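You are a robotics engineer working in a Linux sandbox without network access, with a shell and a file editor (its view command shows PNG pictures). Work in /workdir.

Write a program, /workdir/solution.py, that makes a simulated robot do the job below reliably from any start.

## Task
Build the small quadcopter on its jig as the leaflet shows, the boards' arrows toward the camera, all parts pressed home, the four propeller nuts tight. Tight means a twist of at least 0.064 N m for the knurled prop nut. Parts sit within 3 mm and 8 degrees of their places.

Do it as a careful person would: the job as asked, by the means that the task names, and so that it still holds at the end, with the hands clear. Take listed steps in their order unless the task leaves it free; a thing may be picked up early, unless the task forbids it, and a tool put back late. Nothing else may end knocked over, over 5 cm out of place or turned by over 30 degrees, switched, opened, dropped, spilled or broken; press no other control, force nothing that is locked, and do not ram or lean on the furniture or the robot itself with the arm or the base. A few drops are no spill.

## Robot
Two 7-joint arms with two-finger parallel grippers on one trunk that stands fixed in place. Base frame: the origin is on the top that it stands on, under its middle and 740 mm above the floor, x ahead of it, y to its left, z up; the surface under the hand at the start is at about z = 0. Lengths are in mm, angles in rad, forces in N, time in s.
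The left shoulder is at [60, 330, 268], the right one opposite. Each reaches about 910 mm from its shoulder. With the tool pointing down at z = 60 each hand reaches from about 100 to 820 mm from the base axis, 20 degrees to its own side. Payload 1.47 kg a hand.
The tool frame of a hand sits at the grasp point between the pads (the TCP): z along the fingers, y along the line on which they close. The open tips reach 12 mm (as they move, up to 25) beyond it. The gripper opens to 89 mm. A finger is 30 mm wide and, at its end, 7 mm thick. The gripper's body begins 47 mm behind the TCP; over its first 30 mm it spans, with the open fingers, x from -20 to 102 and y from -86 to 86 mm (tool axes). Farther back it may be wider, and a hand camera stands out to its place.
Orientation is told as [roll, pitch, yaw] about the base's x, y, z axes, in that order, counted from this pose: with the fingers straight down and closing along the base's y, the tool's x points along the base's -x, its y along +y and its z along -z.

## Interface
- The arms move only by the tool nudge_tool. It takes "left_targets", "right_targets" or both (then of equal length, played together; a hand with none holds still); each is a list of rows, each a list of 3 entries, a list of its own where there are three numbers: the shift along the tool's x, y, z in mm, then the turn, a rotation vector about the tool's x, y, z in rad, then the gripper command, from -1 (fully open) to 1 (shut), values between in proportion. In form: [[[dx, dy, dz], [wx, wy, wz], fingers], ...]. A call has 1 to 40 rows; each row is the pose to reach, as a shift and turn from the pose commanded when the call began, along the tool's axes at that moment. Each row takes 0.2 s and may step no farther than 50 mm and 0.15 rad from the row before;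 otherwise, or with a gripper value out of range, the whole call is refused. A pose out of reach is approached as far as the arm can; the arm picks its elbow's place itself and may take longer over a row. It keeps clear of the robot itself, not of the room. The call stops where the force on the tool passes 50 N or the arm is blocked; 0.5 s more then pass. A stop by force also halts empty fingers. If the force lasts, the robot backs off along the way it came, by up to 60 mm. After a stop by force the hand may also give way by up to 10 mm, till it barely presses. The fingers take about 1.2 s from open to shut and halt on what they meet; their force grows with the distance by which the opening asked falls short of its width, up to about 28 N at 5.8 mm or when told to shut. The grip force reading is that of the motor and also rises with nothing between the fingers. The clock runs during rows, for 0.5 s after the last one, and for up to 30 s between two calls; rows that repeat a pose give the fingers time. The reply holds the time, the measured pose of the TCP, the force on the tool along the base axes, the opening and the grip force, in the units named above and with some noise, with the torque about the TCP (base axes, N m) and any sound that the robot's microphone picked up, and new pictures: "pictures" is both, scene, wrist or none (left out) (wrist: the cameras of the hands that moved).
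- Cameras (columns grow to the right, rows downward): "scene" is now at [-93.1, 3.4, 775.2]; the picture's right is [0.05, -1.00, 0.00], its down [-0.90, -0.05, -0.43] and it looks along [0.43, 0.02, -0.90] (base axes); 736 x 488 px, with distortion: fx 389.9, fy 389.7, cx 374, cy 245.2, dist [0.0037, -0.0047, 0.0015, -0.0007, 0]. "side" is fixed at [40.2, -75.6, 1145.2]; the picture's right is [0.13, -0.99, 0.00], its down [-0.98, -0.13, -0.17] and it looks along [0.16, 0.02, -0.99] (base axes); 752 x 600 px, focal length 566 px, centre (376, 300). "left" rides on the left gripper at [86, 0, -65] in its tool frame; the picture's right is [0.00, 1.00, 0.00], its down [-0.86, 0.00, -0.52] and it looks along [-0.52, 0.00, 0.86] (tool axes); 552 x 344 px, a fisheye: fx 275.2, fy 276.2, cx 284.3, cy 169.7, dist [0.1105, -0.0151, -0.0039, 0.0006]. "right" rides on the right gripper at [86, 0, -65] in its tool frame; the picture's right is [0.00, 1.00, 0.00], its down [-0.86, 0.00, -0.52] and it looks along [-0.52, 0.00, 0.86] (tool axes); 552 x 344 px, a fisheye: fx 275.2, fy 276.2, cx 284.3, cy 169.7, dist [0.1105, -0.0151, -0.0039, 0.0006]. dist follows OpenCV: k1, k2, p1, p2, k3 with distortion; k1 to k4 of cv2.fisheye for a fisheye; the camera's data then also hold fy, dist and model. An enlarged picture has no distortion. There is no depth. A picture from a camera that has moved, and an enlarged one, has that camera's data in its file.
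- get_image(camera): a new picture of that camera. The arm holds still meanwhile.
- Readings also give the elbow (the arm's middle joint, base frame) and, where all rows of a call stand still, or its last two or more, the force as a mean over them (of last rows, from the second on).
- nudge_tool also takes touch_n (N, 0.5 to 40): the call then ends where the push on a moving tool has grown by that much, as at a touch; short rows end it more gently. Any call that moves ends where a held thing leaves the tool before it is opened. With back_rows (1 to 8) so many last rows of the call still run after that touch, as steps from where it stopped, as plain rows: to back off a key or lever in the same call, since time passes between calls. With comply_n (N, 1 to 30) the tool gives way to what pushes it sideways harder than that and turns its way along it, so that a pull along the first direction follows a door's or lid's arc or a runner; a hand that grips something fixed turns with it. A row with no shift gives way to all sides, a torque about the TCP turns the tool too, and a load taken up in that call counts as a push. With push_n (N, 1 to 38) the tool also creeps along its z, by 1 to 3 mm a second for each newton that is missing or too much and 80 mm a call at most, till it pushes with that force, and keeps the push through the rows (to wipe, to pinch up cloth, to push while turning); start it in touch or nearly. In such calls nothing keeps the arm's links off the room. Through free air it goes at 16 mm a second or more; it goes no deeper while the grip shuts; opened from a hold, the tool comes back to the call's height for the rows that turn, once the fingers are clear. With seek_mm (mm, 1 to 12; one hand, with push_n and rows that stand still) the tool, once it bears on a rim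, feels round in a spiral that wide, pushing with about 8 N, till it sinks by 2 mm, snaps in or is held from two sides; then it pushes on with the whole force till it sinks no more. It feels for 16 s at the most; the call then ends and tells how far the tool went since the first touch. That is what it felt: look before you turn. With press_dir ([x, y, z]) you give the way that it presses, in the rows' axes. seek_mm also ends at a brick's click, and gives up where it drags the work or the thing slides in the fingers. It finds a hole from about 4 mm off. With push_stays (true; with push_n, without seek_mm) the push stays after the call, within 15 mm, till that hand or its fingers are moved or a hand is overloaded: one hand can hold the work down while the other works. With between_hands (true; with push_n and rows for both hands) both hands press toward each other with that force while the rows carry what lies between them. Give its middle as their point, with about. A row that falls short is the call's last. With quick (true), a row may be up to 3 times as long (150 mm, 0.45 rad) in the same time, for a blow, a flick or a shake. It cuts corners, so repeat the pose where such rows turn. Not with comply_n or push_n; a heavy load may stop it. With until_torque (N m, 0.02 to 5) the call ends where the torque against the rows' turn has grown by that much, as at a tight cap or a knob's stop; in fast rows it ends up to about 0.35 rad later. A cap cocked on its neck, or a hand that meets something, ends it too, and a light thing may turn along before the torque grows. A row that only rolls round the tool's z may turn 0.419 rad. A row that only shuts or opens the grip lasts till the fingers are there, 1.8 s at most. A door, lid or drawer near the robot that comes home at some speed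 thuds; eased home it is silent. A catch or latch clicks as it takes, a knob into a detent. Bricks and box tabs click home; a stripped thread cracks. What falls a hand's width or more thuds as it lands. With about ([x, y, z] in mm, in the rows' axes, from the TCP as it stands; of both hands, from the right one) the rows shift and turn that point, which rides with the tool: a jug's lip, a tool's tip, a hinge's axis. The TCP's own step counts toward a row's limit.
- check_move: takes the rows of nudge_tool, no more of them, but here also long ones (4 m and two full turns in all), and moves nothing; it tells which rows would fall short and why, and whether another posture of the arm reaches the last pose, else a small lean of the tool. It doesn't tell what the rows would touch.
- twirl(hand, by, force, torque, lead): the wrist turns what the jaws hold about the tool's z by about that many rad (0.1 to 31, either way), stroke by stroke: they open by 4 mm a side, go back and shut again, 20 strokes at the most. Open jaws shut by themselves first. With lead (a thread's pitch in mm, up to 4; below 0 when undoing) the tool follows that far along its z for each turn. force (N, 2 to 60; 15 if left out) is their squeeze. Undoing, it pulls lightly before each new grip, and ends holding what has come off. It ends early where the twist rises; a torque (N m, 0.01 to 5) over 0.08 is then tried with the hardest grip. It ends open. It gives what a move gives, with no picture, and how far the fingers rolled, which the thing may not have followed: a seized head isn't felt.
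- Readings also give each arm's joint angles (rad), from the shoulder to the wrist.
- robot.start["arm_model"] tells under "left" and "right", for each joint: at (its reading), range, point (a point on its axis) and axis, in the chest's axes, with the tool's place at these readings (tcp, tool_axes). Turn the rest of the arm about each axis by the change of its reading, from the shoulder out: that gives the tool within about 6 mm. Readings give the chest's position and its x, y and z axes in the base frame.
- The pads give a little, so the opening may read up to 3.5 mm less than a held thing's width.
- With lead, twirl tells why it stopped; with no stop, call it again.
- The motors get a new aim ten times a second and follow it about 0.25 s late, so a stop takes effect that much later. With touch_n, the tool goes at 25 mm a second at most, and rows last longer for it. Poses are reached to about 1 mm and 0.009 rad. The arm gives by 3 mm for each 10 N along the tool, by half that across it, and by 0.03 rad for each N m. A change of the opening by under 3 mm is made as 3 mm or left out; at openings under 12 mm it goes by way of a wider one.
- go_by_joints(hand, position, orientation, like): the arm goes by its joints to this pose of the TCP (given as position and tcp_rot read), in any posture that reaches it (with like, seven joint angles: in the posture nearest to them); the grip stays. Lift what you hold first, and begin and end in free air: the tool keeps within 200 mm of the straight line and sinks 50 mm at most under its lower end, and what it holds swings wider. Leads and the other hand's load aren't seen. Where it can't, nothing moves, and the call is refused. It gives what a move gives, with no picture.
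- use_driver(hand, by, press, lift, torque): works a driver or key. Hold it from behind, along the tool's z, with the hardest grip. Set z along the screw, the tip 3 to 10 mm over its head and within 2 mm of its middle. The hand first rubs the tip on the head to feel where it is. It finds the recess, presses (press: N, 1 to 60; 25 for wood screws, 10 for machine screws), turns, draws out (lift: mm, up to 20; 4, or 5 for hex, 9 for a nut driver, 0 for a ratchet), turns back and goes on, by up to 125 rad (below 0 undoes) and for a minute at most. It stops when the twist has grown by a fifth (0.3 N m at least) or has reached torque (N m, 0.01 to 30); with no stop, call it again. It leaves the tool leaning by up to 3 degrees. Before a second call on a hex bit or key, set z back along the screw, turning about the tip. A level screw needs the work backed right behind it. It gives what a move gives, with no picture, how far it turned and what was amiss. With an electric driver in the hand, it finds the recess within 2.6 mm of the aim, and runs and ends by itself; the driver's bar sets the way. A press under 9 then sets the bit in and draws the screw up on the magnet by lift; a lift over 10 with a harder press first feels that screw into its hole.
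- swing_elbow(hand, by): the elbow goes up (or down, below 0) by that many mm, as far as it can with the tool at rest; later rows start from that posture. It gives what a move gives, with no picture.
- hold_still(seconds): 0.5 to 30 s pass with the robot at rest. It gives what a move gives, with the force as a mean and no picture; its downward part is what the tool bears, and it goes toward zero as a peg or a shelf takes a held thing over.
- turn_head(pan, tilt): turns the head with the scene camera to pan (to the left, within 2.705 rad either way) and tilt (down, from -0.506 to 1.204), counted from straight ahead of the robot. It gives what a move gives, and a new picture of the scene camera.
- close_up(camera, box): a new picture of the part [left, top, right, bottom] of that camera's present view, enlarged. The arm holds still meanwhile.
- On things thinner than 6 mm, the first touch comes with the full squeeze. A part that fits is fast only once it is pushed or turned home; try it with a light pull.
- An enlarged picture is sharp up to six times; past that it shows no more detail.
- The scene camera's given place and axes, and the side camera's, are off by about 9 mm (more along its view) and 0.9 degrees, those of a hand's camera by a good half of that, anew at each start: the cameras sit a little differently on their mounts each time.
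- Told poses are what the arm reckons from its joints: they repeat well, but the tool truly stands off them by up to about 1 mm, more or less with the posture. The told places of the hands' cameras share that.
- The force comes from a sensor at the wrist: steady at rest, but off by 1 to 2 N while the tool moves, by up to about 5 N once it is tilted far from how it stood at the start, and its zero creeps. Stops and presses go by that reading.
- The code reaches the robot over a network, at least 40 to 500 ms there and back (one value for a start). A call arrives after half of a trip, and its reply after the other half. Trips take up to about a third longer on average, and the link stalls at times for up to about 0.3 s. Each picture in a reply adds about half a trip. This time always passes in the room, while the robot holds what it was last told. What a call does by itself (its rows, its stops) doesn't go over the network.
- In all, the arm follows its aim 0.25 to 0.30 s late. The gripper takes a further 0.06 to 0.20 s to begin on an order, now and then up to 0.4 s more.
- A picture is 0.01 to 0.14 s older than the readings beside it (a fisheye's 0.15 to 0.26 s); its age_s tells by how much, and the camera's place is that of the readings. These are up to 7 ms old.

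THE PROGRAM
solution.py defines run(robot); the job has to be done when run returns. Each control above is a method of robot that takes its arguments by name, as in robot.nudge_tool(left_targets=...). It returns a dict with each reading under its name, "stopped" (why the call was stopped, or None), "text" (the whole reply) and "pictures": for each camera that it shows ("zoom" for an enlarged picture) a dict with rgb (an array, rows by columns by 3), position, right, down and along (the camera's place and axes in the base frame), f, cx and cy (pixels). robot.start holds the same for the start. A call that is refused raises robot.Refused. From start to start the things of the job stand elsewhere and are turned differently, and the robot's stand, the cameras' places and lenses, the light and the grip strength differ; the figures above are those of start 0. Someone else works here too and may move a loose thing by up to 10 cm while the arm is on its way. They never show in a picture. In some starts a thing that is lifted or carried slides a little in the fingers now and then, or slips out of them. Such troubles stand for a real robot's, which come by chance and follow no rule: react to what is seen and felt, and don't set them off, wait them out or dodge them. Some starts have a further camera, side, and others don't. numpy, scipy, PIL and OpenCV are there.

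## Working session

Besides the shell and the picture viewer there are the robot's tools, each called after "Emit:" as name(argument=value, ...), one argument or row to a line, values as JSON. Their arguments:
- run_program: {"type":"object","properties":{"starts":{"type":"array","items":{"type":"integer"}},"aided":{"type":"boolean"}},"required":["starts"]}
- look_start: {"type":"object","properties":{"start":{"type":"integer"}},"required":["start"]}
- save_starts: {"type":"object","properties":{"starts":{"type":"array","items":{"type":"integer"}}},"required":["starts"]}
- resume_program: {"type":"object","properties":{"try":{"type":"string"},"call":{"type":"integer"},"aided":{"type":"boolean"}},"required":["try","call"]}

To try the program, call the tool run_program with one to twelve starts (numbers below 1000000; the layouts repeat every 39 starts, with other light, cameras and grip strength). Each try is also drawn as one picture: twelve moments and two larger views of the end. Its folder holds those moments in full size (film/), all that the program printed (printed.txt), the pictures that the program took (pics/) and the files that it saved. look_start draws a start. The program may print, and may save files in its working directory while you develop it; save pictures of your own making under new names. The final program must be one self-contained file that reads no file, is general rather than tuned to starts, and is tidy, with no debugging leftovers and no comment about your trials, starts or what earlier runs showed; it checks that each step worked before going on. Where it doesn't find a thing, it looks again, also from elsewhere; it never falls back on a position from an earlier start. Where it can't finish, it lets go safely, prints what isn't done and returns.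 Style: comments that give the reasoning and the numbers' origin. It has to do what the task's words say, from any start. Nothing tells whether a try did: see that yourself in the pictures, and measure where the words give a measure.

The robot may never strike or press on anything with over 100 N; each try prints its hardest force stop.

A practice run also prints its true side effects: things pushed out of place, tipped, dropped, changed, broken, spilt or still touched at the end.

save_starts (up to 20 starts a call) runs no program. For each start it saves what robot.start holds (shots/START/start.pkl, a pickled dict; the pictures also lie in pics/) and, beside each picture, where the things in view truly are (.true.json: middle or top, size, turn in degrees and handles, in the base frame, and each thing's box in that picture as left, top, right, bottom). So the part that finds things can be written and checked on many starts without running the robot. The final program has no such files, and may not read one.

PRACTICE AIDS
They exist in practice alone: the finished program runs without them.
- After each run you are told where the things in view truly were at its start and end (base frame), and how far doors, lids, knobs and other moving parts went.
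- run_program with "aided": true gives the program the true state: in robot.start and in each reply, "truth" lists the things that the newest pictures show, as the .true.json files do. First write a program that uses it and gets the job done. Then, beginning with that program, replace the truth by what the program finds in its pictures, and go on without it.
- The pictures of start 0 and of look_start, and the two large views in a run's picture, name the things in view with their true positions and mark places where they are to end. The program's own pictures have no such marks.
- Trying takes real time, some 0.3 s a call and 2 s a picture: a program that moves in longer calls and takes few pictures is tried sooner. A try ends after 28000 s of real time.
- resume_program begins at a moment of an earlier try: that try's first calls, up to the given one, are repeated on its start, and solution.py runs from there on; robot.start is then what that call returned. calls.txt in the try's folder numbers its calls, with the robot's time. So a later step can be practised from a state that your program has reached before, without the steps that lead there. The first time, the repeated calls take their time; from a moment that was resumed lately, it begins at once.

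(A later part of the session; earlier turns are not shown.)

View /workdir/v/a.png

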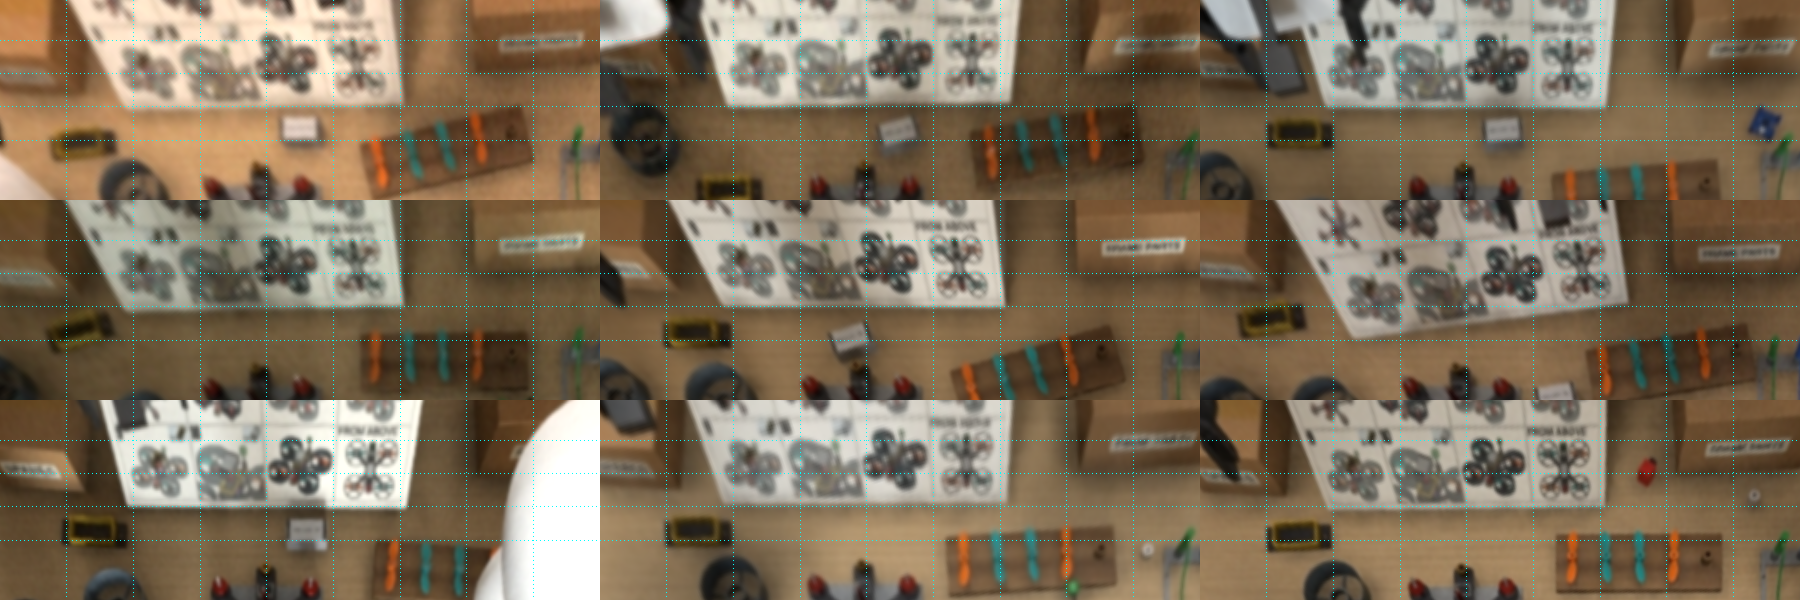

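```bash
cd /workdir && ls -la . src dev 2>/dev/null | head -100 && cat build.sh
```

```text
.:
total 88
drwxr-xr-x 10 agent agent  4096 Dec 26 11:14 .
drwxr-xr-x 22 root  root   4096 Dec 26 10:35 ..
drwxr-xr-x  2 agent agent  4096 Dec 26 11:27 __pycache__
-rwxr-xr-x  1 agent agent   134 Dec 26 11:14 build.sh
drwxr-xr-x  2 agent agent  4096 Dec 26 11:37 dev
-rw-r--r--  1 agent agent   469 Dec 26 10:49 mont.py
drwxr-xr-x  2 agent agent  4096 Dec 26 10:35 pics
drwxr-xr-x 20 agent agent  4096 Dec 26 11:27 runs
drwxr-xr-x 41 agent agent  4096 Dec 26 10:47 shots
-rw-r--r--  1 agent agent 24749 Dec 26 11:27 solution.py
drwxr-xr-x  2 agent agent  4096 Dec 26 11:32 src
drwxr-xr-x  3 agent agent  4096 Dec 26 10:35 start0
-rw-r--r--  1 agent agent   408 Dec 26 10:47 tools_montage.py
-rw-r--r--  1 agent agent   238 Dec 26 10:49 truth.py
drwxr-xr-x  2 agent agent  4096 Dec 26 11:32 v

dev:
total 128
drwxr-xr-x  2 agent agent 4096 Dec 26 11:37 .
drwxr-xr-x 10 agent agent 4096 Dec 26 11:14 ..
-rw-r--r--  1 agent agent 2763 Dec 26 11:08 ba0.py
-rw-r--r--  1 agent agent  971 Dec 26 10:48 base0.py
-rw-r--r--  1 agent agent 1832 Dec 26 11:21 cal8.py
-rw-r--r--  1 agent agent  847 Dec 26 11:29 chroma.py
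-rw-r--r--  1 agent agent 3367 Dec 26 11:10 dv.py
-rw-r--r--  1 agent agent 3445 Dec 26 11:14 exp1.py
-rw-r--r--  1 agent agent 1244 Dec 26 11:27 exp2.py
-rw-r--r--  1 agent agent 2344 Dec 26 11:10 fitframe.py
-rw-r--r--  1 agent agent 1471 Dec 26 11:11 fitframe2.py
-rw-r--r--  1 agent agent 2512 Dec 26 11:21 fitparts.py
-rw-r--r--  1 agent agent  878 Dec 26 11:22 fitparts2.py
-rw-r--r--  1 agent agent 2776 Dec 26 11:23 fitparts3.py
-rw-r--r--  1 agent agent 3349 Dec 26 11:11 frame_fit.pkl
-rw-r--r--  1 agent agent 3332 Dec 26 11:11 frame_fit2.pkl
-rw-r--r--  1 agent agent 6440 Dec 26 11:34 frames.pkl
-rw-r--r--  1 agent agent 1159 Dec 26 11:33 frames.py
-rw-r--r--  1 agent agent  431 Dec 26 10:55 geo0.py
-rw-r--r--  1 agent agent 1023 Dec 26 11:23 grip.py
-rw-r--r--  1 agent agent 1228 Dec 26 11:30 jig.py
-rw-r--r--  1 agent agent 1041 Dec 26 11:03 kin0.py
-rw-r--r--  1 agent agent  586 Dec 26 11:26 kin1.py
-rw-r--r--  1 agent agent  780 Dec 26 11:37 leaf.py
-rw-r--r--  1 agent agent  293 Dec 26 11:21 m8.pkl
-rw-r--r--  1 agent agent  208 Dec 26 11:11 m_right0.npy
-rw-r--r--  1 agent agent  458 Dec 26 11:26 stats.py
-rw-r--r--  1 agent agent  978 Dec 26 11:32 surv.py
-rw-r--r--  1 agent agent 1153 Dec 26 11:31 tints.py
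-rw-r--r--  1 agent agent  843 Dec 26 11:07 top0.py
-rw-r--r--  1 agent agent  900 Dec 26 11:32 wood.py

src:
total 52
drwxr-xr-x  2 agent agent  4096 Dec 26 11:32 .
drwxr-xr-x 10 agent agent  4096 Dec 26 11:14 ..
-rw-r--r--  1 agent agent  1628 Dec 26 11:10 10_geometry.py
-rw-r--r--  1 agent agent  7212 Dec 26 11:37 20_shapes.py
-rw-r--r--  1 agent agent 11244 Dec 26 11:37 30_vision.py
-rw-r--r--  1 agent agent  6745 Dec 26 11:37 40_models.py
-rw-r--r--  1 agent agent  3488 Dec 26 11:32 45_finding.py
-rw-r--r--  1 agent agent  6887 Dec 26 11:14 50_arm.py
#!/bin/bash
# build.sh [extra dev file]  -> solution.py
cd /workdir; cat src/*.py $@ > solution.py; python3 -m py_compile solution.py
```

```bash
cd /workdir && cat src/00* src/10_geometry.py src/20_shapes.py src/30_vision.py
```

```text
import itertools

import cv2
import numpy as np
from scipy import ndimage
from scipy.optimize import least_squares
from scipy.spatial.transform import Rotation

# ---------------------------------------------------------------------------------------------
# Poses: 4x4 matrices, lengths in mm.
# ---------------------------------------------------------------------------------------------

FINGERS_DOWN = np.diag([-1.0, 1.0, -1.0, 1.0])      # the tool's axes at roll = pitch = yaw = 0


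def shift(x=0.0, y=0.0, z=0.0):
    pose = np.eye(4)
    pose[:3, 3] = x, y, z
    return pose


def turn(x=0.0, y=0.0, z=0.0):
    """The pose turned by this rotation vector."""
    pose = np.eye(4)
    pose[:3, :3] = cv2.Rodrigues(np.array([x, y, z], float))[0]
    return pose


def inverse(pose):
    back = np.eye(4)
    back[:3, :3] = pose[:3, :3].T
    back[:3, 3] = -pose[:3, :3].T @ pose[:3, 3]
    return back


def carry(pose, points):
    return np.asarray(points, float) @ pose[:3, :3].T + pose[:3, 3]


def as_pose(step):
    """Six numbers (shift, rotation vector) as a pose."""
    return shift(*step[:3]) @ turn(*step[3:])


def as_step(pose):
    return np.r_[pose[:3, 3], Rotation.from_matrix(pose[:3, :3]).as_rotvec()]


def heading(pose):
    return np.arctan2(pose[1, 0], pose[0, 0])


def lean(pose):
    """Angle between the pose's z axis and the vertical."""
    return np.arccos(np.clip(pose[2, 2], -1.0, 1.0))


def wrap(angle, period=2 * np.pi):
    return (angle + period / 2) % period - period / 2


def unit(vectors):
    return vectors / np.maximum(np.linalg.norm(vectors, axis=-1, keepdims=True), 1e-9)


# ---------------------------------------------------------------------------------------------
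# Shapes: every thing is a few boxes and cylinders. They give the edges to look for in a picture,
# tell which edges are hidden, and serve for the clearance checks.
# ---------------------------------------------------------------------------------------------

CORNERS = (1, 1), (1, -1), (-1, -1), (-1, 1)


class Solid:
    """A box or cylinder, maybe with a bore, along the z of its own pose.

    edges names those that show in pictures: t(op), b(ottom), s(ides), h (the bore's upper rim).
    """

    def __init__(self, is_round, pose, half, bore, edges):
        self.is_round, self.pose, self.edges = is_round, pose, edges
        self.half = np.array(half, float)
        self.bore = None if bore is None else np.array(bore, float)
        self.back = inverse(pose)

    def moved(self, pose):
        return Solid(self.is_round, pose @ self.pose, self.half, self.bore, self.edges)

    def corners(self, margin=0.0):
        """The corners of its hull; a cylinder counts as a twelve-sided prism."""
        angle = np.arange(12) * np.pi / 6
        base = np.c_[np.cos(angle), np.sin(angle)] if self.is_round else np.array(CORNERS)
        return carry(self.pose, np.vstack([np.insert(base, 2, z, 1) for z in (-1, 1)])
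                     * (self.half + margin))

    def _rim(self, half, z, pitch):
        if self.is_round:
            count = max(8, int(2 * np.pi * half[0] / pitch))
            angle = np.arange(count) * 2 * np.pi / count
            c, s = np.cos(angle), np.sin(angle)
            return [(np.c_[half[0] * c, half[0] * s, np.full(count, z)], np.c_[-s, c, 0 * c])]
        corners = [(half[0] * a, half[1] * b, z) for a, b in ((1, 1), (-1, 1), (-1, -1), (1, -1))]
        return [self._line(corners[i - 1], corners[i], pitch) for i in range(4)]

    @staticmethod
    def _line(start, end, pitch):
        along = np.subtract(end, start)
        count = max(1, int(np.linalg.norm(along) / pitch - 0.37))
        share = (np.arange(count)[:, None] + 1.0) / (count + 1)
        return start + share * along, np.tile(unit(along), (count, 1))

    def outline(self, eye, pitch):
        """Points on the edges, and the edges' directions, as seen from eye."""
        x, y, z = self.half
        curves = []
        if "t" in self.edges:
            curves += self._rim(self.half, z, pitch)
        if "b" in self.edges:
            curves += self._rim(self.half, -z, pitch)
        if "h" in self.edges:
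            curves += self._rim(self.bore, z, pitch)
        if "s" in self.edges:
            feet = [(x, y), (-x, y), (-x, -y), (x, -y)]
            if self.is_round:
                ex, ey, _ = carry(self.back, eye)
                spread = np.arccos(min(1.0, x / max(np.hypot(ex, ey), 1e-6)))
                feet = [(x * np.cos(a), x * np.sin(a))
                        for a in np.arctan2(ey, ex) + np.array([spread, -spread])]
            curves += [self._line((a, b, -z), (a, b, z), pitch) for a, b in feet]
        return [(carry(self.pose, p), t @ self.pose[:3, :3].T) for p, t in curves]

    def _crossing(self, half, start, ray):
        """Where rays enter and leave the endless prism of this cross-section."""
        if self.is_round:
            a = (ray[:, :2] ** 2).sum(1) + 1e-12
            b = (ray[:, :2] * start[:, :2]).sum(1)
            root = b * b - a * ((start[:, :2] ** 2).sum(1) - half[0] ** 2)
            gap = np.sqrt(np.abs(root)) * np.sign(root)
            return (-b - gap) / a, (-b + gap) / a
        ends = (np.array([-1, 1])[:, None, None] * half[:2] - start[:, :2]) / ray[:, :2]
        return ends.min(0).max(1), ends.max(0).min(1)

    def hides(self, points, eye):
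        """Which points the solid hides from eye; it is shrunk a little to spare its own edges."""
        start = carry(self.back, points)
        ray = carry(self.back, eye) - start + 1e-9
        near, far = self._crossing(self.half - 0.05, start, ray)
        ends = (np.array([[-1], [1]]) * (self.half[2] - 0.05) - start[:, 2]) / ray[:, 2]
        near = np.maximum(np.maximum(near, ends.min(0)), 0.0)
        far = np.minimum(np.minimum(far, ends.max(0)), 1.0)
        hit = near < far
        if self.bore is not None:
            enter, leave = self._crossing(self.bore + 0.05, start, ray)
            hit &= (enter > near) | (leave < far)
        return hit

    def distance(self, points):
        """How far points lie outside the solid (below 0: inside)."""
        p = np.abs(carry(self.back, points))
        if self.is_round:
            radial = np.hypot(p[:, 0], p[:, 1])
            out = np.c_[radial - self.half[0], p[:, 2] - self.half[2]]
            if self.bore is not None:
                out[:, 0] = np.maximum(out[:, 0], self.bore[0] - radial)
        else:
            out = p - self.half
        return np.linalg.norm(np.maximum(out, 0), axis=1) + np.minimum(out.max(1), 0)


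def box(length, width, low, high, at=(0, 0), wall=None, edges="tbs"):
    half = np.array([length / 2, width / 2, (high - low) / 2])
    bore = None if wall is None else half - wall
    return Solid(False, shift(*at, (low + high) / 2), half, bore, edges)


def cylinder(diameter, low, high, at=(0, 0), bore=None, edges="tbs"):
    half = diameter / 2, diameter / 2, (high - low) / 2
    return Solid(True, shift(*at, (low + high) / 2), half, bore and [bore / 2] * 3, edges)


def rod(start, end, diameter):
    """A cylinder between two points, reaching a radius beyond each."""
    along = np.subtract(end, start, dtype=float)
    tip = unit(np.cross([0, 0, 1], along + 1e-6)) * np.arccos(unit(along)[2])
    solid = cylinder(diameter, -diameter / 2, np.linalg.norm(along) + diameter / 2)
    return solid.moved(shift(*start) @ turn(*tip))


def placed(shape, pose):
    return [solid.moved(pose) for solid in shape]


def cloud_of(shape, pitch=2.0):
    """Points all over a shape's surface, about pitch apart."""
    points = []
    for solid in shape:
        spans = [np.linspace(-half, half, int(2 * half / pitch) + 2) for half in solid.half]
        inside = np.stack(np.meshgrid(*spans), -1).reshape(-1, 3)
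        if solid.is_round:
            radius = np.hypot(inside[:, :1], inside[:, 1:2]) + 1e-9
            inside[:, :2] *= np.clip(radius, 0 if solid.bore is None else solid.bore[0],
                                     solid.half[0]) / radius
        elif solid.bore is not None:
            inside = inside[(np.abs(inside[:, :2]) >= solid.bore[:2]).any(1)]
        inside = carry(solid.pose, inside)
        inside = inside[solid.distance(inside) > -0.1]
        points.append(inside[np.unique(np.rint(inside * 1.5 / pitch), axis=0, return_index=True)[1]])
    return np.vstack(points)


def visible_edges(shape, eye, pitch, screens=()):
    """Edge points and directions of a shape that eye sees; screens are other solids in the way."""
    curves = [curve for solid in shape for curve in solid.outline(eye, pitch)]
    points, tangents = (np.vstack(column) for column in zip(*curves))
    seen = np.ones(len(points), bool)
    for solid in list(shape) + list(screens):
        seen &= ~solid.hides(points, eye)
    return points, tangents, seen


# ---------------------------------------------------------------------------------------------
# Measuring: a shape is laid over the edges of enlarged pictures.
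# ---------------------------------------------------------------------------------------------

# The logarithms of red / green and blue / green of the table's wood under white light.
WOOD_RATIOS = np.array([0.21, -0.31])
# Middle and half width of a hue in degrees, and its least saturation. Glare pales the boards.
HUES = {"red": (0, 14, 0.42), "orange": (22, 14, 0.68), "yellow": (48, 13, 0.62), "green": (120, 38, 0.1),
        "teal": (173, 24, 0.25), "blue": (218, 25, 0.12), "purple": (278, 32, 0.1)}


def wood_colour(rgb, guess=WOOD_RATIOS, spread=0.12):
    """The softened picture, its colour ratios, and the commonest of them near the guess."""
    soft = cv2.GaussianBlur(np.asarray(rgb, np.float32), (0, 0), 1.0) + 4
    ratios = np.log(soft[..., ::2] / soft[..., 1:2])
    counts, *bins = np.histogram2d(*(ratios[::2, ::2] - guess).reshape(-1, 2).T,
                                   bins=31, range=[(-0.2, 0.2)] * 2)
    casts = np.stack(np.meshgrid(*[(b[1:] + b[:-1]) / 2 for b in bins], indexing="ij"), -1)
    counts = (ndimage.gaussian_filter(counts, 1.5) + 1) * np.exp(-(casts ** 2).sum(2) / 2 / spread ** 2)
    return soft, ratios, guess + casts.reshape(-1, 2)[counts.argmax()]


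class View:
    """An enlarged (so undistorted) picture.

    correction moves the told camera to where it is, screens are solids that block the sight,
    and wood is the table's colour as this camera usually shows it.
    """

    def __init__(self, picture, correction=np.eye(4), screens=(), wood=WOOD_RATIOS):
        told = shift(*picture["position"])
        axes = np.column_stack([picture["right"], picture["down"], picture["along"]])
        told[:3, :3] = Rotation.from_matrix(axes).as_matrix()
        self.pose = correction @ told
        self.eye = self.pose[:3, 3]
        self.f = picture["f"]
        self.centre = np.array([picture["cx"], picture["cy"]]) - 0.5
        self.rgb = np.asarray(picture["rgb"], np.float32)
        self.size = np.array(self.rgb.shape[1::-1])
        self.smooth = cv2.GaussianBlur(self.rgb, (0, 0), 0.8)
        self.screens, self.wood = list(screens), wood
        self._fields, self._tints = {}, None

    def project(self, points):
        p = (np.asarray(points, float) - self.eye) @ self.pose[:3, :3]
        return self.centre + self.f * p[..., :2] / np.maximum(p[..., 2:], 1.0)

    def on_level(self, pixels, z):
        """The points at height z that show at these pixels."""
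        flat = (np.asarray(pixels, float) - self.centre) / self.f
        rays = np.concatenate([flat, np.ones(flat.shape[:-1] + (1,))], -1) @ self.pose[:3, :3].T
        return self.eye + rays * (z - self.eye[2]) / rays[..., 2:]

    def scale(self, point):
        """Pixels for a millimetre at that point."""
        return self.f / np.linalg.norm(point - self.eye)

    def shows(self, pixels, margin=0):
        return np.all((pixels >= margin) & (pixels <= self.size - 1 - margin), axis=-1)

    def lookup(self, mask, points):
        """A mask's values at these points; False outside the picture."""
        pixels = self.project(points)
        u, v = np.moveaxis(np.clip(np.rint(pixels), 0, self.size - 1).astype(int), -1, 0)
        return mask[v, u] & self.shows(pixels)

    def covered(self, solids, margin=0.0):
        """The mask of what these solids cover, each taken as convex and widened by margin mm."""
        mask = np.zeros(self.size[::-1], np.uint8)
        for solid in solids:
            corners = solid.corners(margin)
            if np.all((corners - self.eye) @ self.pose[:3, 2] > 5):
                hull = cv2.convexHull(np.clip(self.project(corners), -9000, 9000).astype(np.int32))
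                cv2.fillConvexPoly(mask, hull, 1)
        return mask > 0

    def sample(self, pixels):
        where = np.asarray(pixels, np.float32)
        grid = where.reshape(-1, where.shape[-2] if where.ndim > 2 else 1, 2)
        colours = cv2.remap(self.smooth, grid, None, cv2.INTER_LINEAR,
                            borderMode=cv2.BORDER_REPLICATE)
        return colours.reshape(where.shape[:-1] + (3,))

    def edge_field(self, shrink):
        """The edges' directions as doubled angles (complex, length up to 1) in a shrunk picture.

        Contrast counts relative to brightness, so that an edge in shadow weighs as much.
        """
        if shrink not in self._fields:
            soft = np.log(cv2.GaussianBlur(self.rgb, (0, 0), 0.4 + 0.45 * shrink) + 20)
            soft = soft[::shrink, ::shrink]
            gx, gy = (cv2.Sobel(soft, cv2.CV_32F, a, 1 - a, scale=1 / 8) for a in (1, 0))
            weight = 1 / ((gx * gx + gy * gy).sum(2) + 0.05 ** 2)
            self._fields[shrink] = ((gx + 1j * gy) ** 2).sum(2) * weight
        return self._fields[shrink]

    def tint(self, name):
        """The mask of a colour. The table's wood serves as the reference for light and cast."""
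        if self._tints is None:
            soft, ratios, table = wood_colour(self.rgb, self.wood, 0.06)
            wood = (np.linalg.norm(ratios - table, axis=2) < 0.13).astype(np.float32)
            small = cv2.resize(np.dstack([wood * soft[..., 1], wood]), None, fx=0.125, fy=0.125,
                               interpolation=cv2.INTER_AREA)
            small = cv2.GaussianBlur(small, (0, 0), 4) + 0.02 * small.mean((0, 1)) + 1e-6
            light = cv2.resize(small[..., 0] / small[..., 1], tuple(self.size))
            balance = np.exp(np.insert(WOOD_RATIOS - table, 1, 0)).astype(np.float32)
            hue, strength, value = cv2.split(cv2.cvtColor(soft * balance, cv2.COLOR_RGB2HSV))
            self._tints = {key: (np.abs(wrap(hue - middle, 360)) < span) & (strength > least)
                           for key, (middle, span, least) in HUES.items()}
            self._tints.update(pale=(strength < 0.22) & (value > 0.95 * light), wood=wood > 0,
                               black=value < 0.8 * light,
                               dark=((strength < 0.22) | self._tints["blue"]) & (value < 1.05 * light))
        return self._tints[name]

    def edges_of(self, shape, pose, pitch):
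        """The shape's visible edge points (its own frame), their pixels and normals."""
        back = inverse(pose)
        points, tangents, seen = visible_edges(shape, carry(back, self.eye), pitch,
                                               placed(self.screens, back))
        pixels = self.project(carry(pose, points))
        run = self.project(carry(pose, points + 0.05 * tangents)) - pixels
        # An edge that points at the camera has no direction in the picture.
        seen &= np.linalg.norm(run, axis=1) > 0.015 * self.scale(pose[:3, 3])
        seen &= self.shows(pixels, 4)
        return points[seen], pixels[seen], unit(run[seen])[:, ::-1] * [1, -1]

    def nearest_edges(self, pixels, normals, reach):
        """For each pixel, how far along its normal the likeliest edge lies (nan: none)."""
        offsets = np.arange(-int(reach) - 2, int(reach) + 3)
        line = pixels[:, None] + offsets[:, None] * normals[:, None]
        aside = normals[:, None, ::-1] * [1, -1]
        profile = sum(self.sample(line + k * aside) for k in (-2, -1, 0, 1, 2)) / 5
        slope = np.linalg.norm(profile[:, 2:] - profile[:, :-2], axis=2) / 2
        before, here, after = slope[:, :-2], slope[:, 1:-1], slope[:, 2:]
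        contrast = here / (profile[:, 2:-2].mean(2) + 20)
        peak = (here > before) & (here >= after) & (contrast > 0.02)
        where = offsets[2:-2] + 0.5 * (after - before) / np.maximum(2 * here - before - after, 1e-6)
        merit = peak * contrast / (contrast + 0.05) * np.exp(-2 * (np.clip(where / reach, -3, 3)) ** 2)
        rows, best = np.arange(len(pixels)), merit.argmax(1)
        return np.where(merit[rows, best] > 0, where[rows, best], np.nan)


def search(view, shape, poses, reach, grain=0.5):
    """Slides each pose over its level by up to reach mm; gives (score, pose), the best first."""
    scale = view.scale(poses[0][:3, 3])
    shrink = max(1, int(round(scale * grain)))
    span = int(reach * scale / shrink) + 1
    field = np.pad(view.edge_field(shrink), span + 1)
    found = []
    for pose in poses:
        _, pixels, normals = view.edges_of(shape, pose, 4 * grain)
        if len(pixels) < 10:
            continue
        total = np.zeros((2 * span + 1,) * 2, np.complex64)
        wanted = ((normals[:, 0] - 1j * normals[:, 1]) ** 2).astype(np.complex64)
        for (u, v), direction in zip(np.rint(pixels / shrink).astype(int) + 1, wanted):
            total += field[v:v + 2 * span + 1, u:u + 2 * span + 1] * direction
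        v, u = np.unravel_index(total.real.argmax(), total.shape)
        middle = carry(pose, np.mean([solid.pose[:3, 3] for solid in shape], 0))
        moved = view.on_level(view.project(middle) + shrink * (np.array([u, v]) - span), middle[2])
        found.append((total.real[v, u] / len(pixels), shift(*(moved - middle)) @ pose))
    return sorted(found, key=lambda entry: -entry[0])


class Fit:
    """A measured pose. share: how much of the outline lies on edges; info: inverse covariance."""

    def __init__(self, pose, share, info):
        self.pose, self.share, self.info = pose, share, info


def refine(views, shape, pose, slack, axes=None, reaches=(1.6, 1.0, 0.6, 0.4, 0.4), pitch=1.0):
    """Fits the pose to the edges of the views.

    slack: how far it may lie from the given pose, as three shifts and three turns along axes
    (by default the base's axes at the shape's origin). reaches: how far, in mm, edges are
    looked for in each round.
    """
    axes = shift(*pose[:3, 3]) if axes is None else axes
    local, slack = inverse(axes) @ pose, np.asarray(slack, float)
    step, share, info = np.zeros(6), 0.0, np.zeros((6, 6))
    probes = np.diag([0.02] * 3 + [0.0005] * 3)
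    for reach in reaches:
        info, pull, hits, total = np.zeros((6, 6)), np.zeros(6), 0, 0
        for view in views:
            pose = axes @ as_pose(step) @ local
            points, pixels, normals = view.edges_of(shape, pose, pitch)
            if not len(points):
                continue
            scale = view.scale(carry(pose, points.mean(0)))
            span = max(2.0, reach * scale)
            error = view.nearest_edges(pixels, normals, span)
            weight = np.nan_to_num(np.clip(1 - (error / span) ** 2, 0, 1) ** 2)
            hits += np.sum(np.abs(error) < max(1.0, 0.25 * scale))
            total += len(points)
            slopes = np.column_stack([
                ((view.project(carry(axes @ as_pose(step + probe) @ local, points)) - pixels)
                 * normals).sum(1) / probe.sum() for probe in probes])
            # Neighbouring points share their errors, so each counts as no better than 0.3 mm.
            weight /= max(1.0, 0.3 * scale) ** 2
            info += slopes.T @ (slopes * weight[:, None])
            pull += slopes.T @ (np.nan_to_num(error) * weight)
        share = hits / max(total, 20)
        step = step + np.linalg.solve(info + np.diag(slack ** -2.0), pull - step / slack ** 2)
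    return Fit(axes @ as_pose(step) @ local, share, info)

cat: 'src/00*': No such file or directory
```

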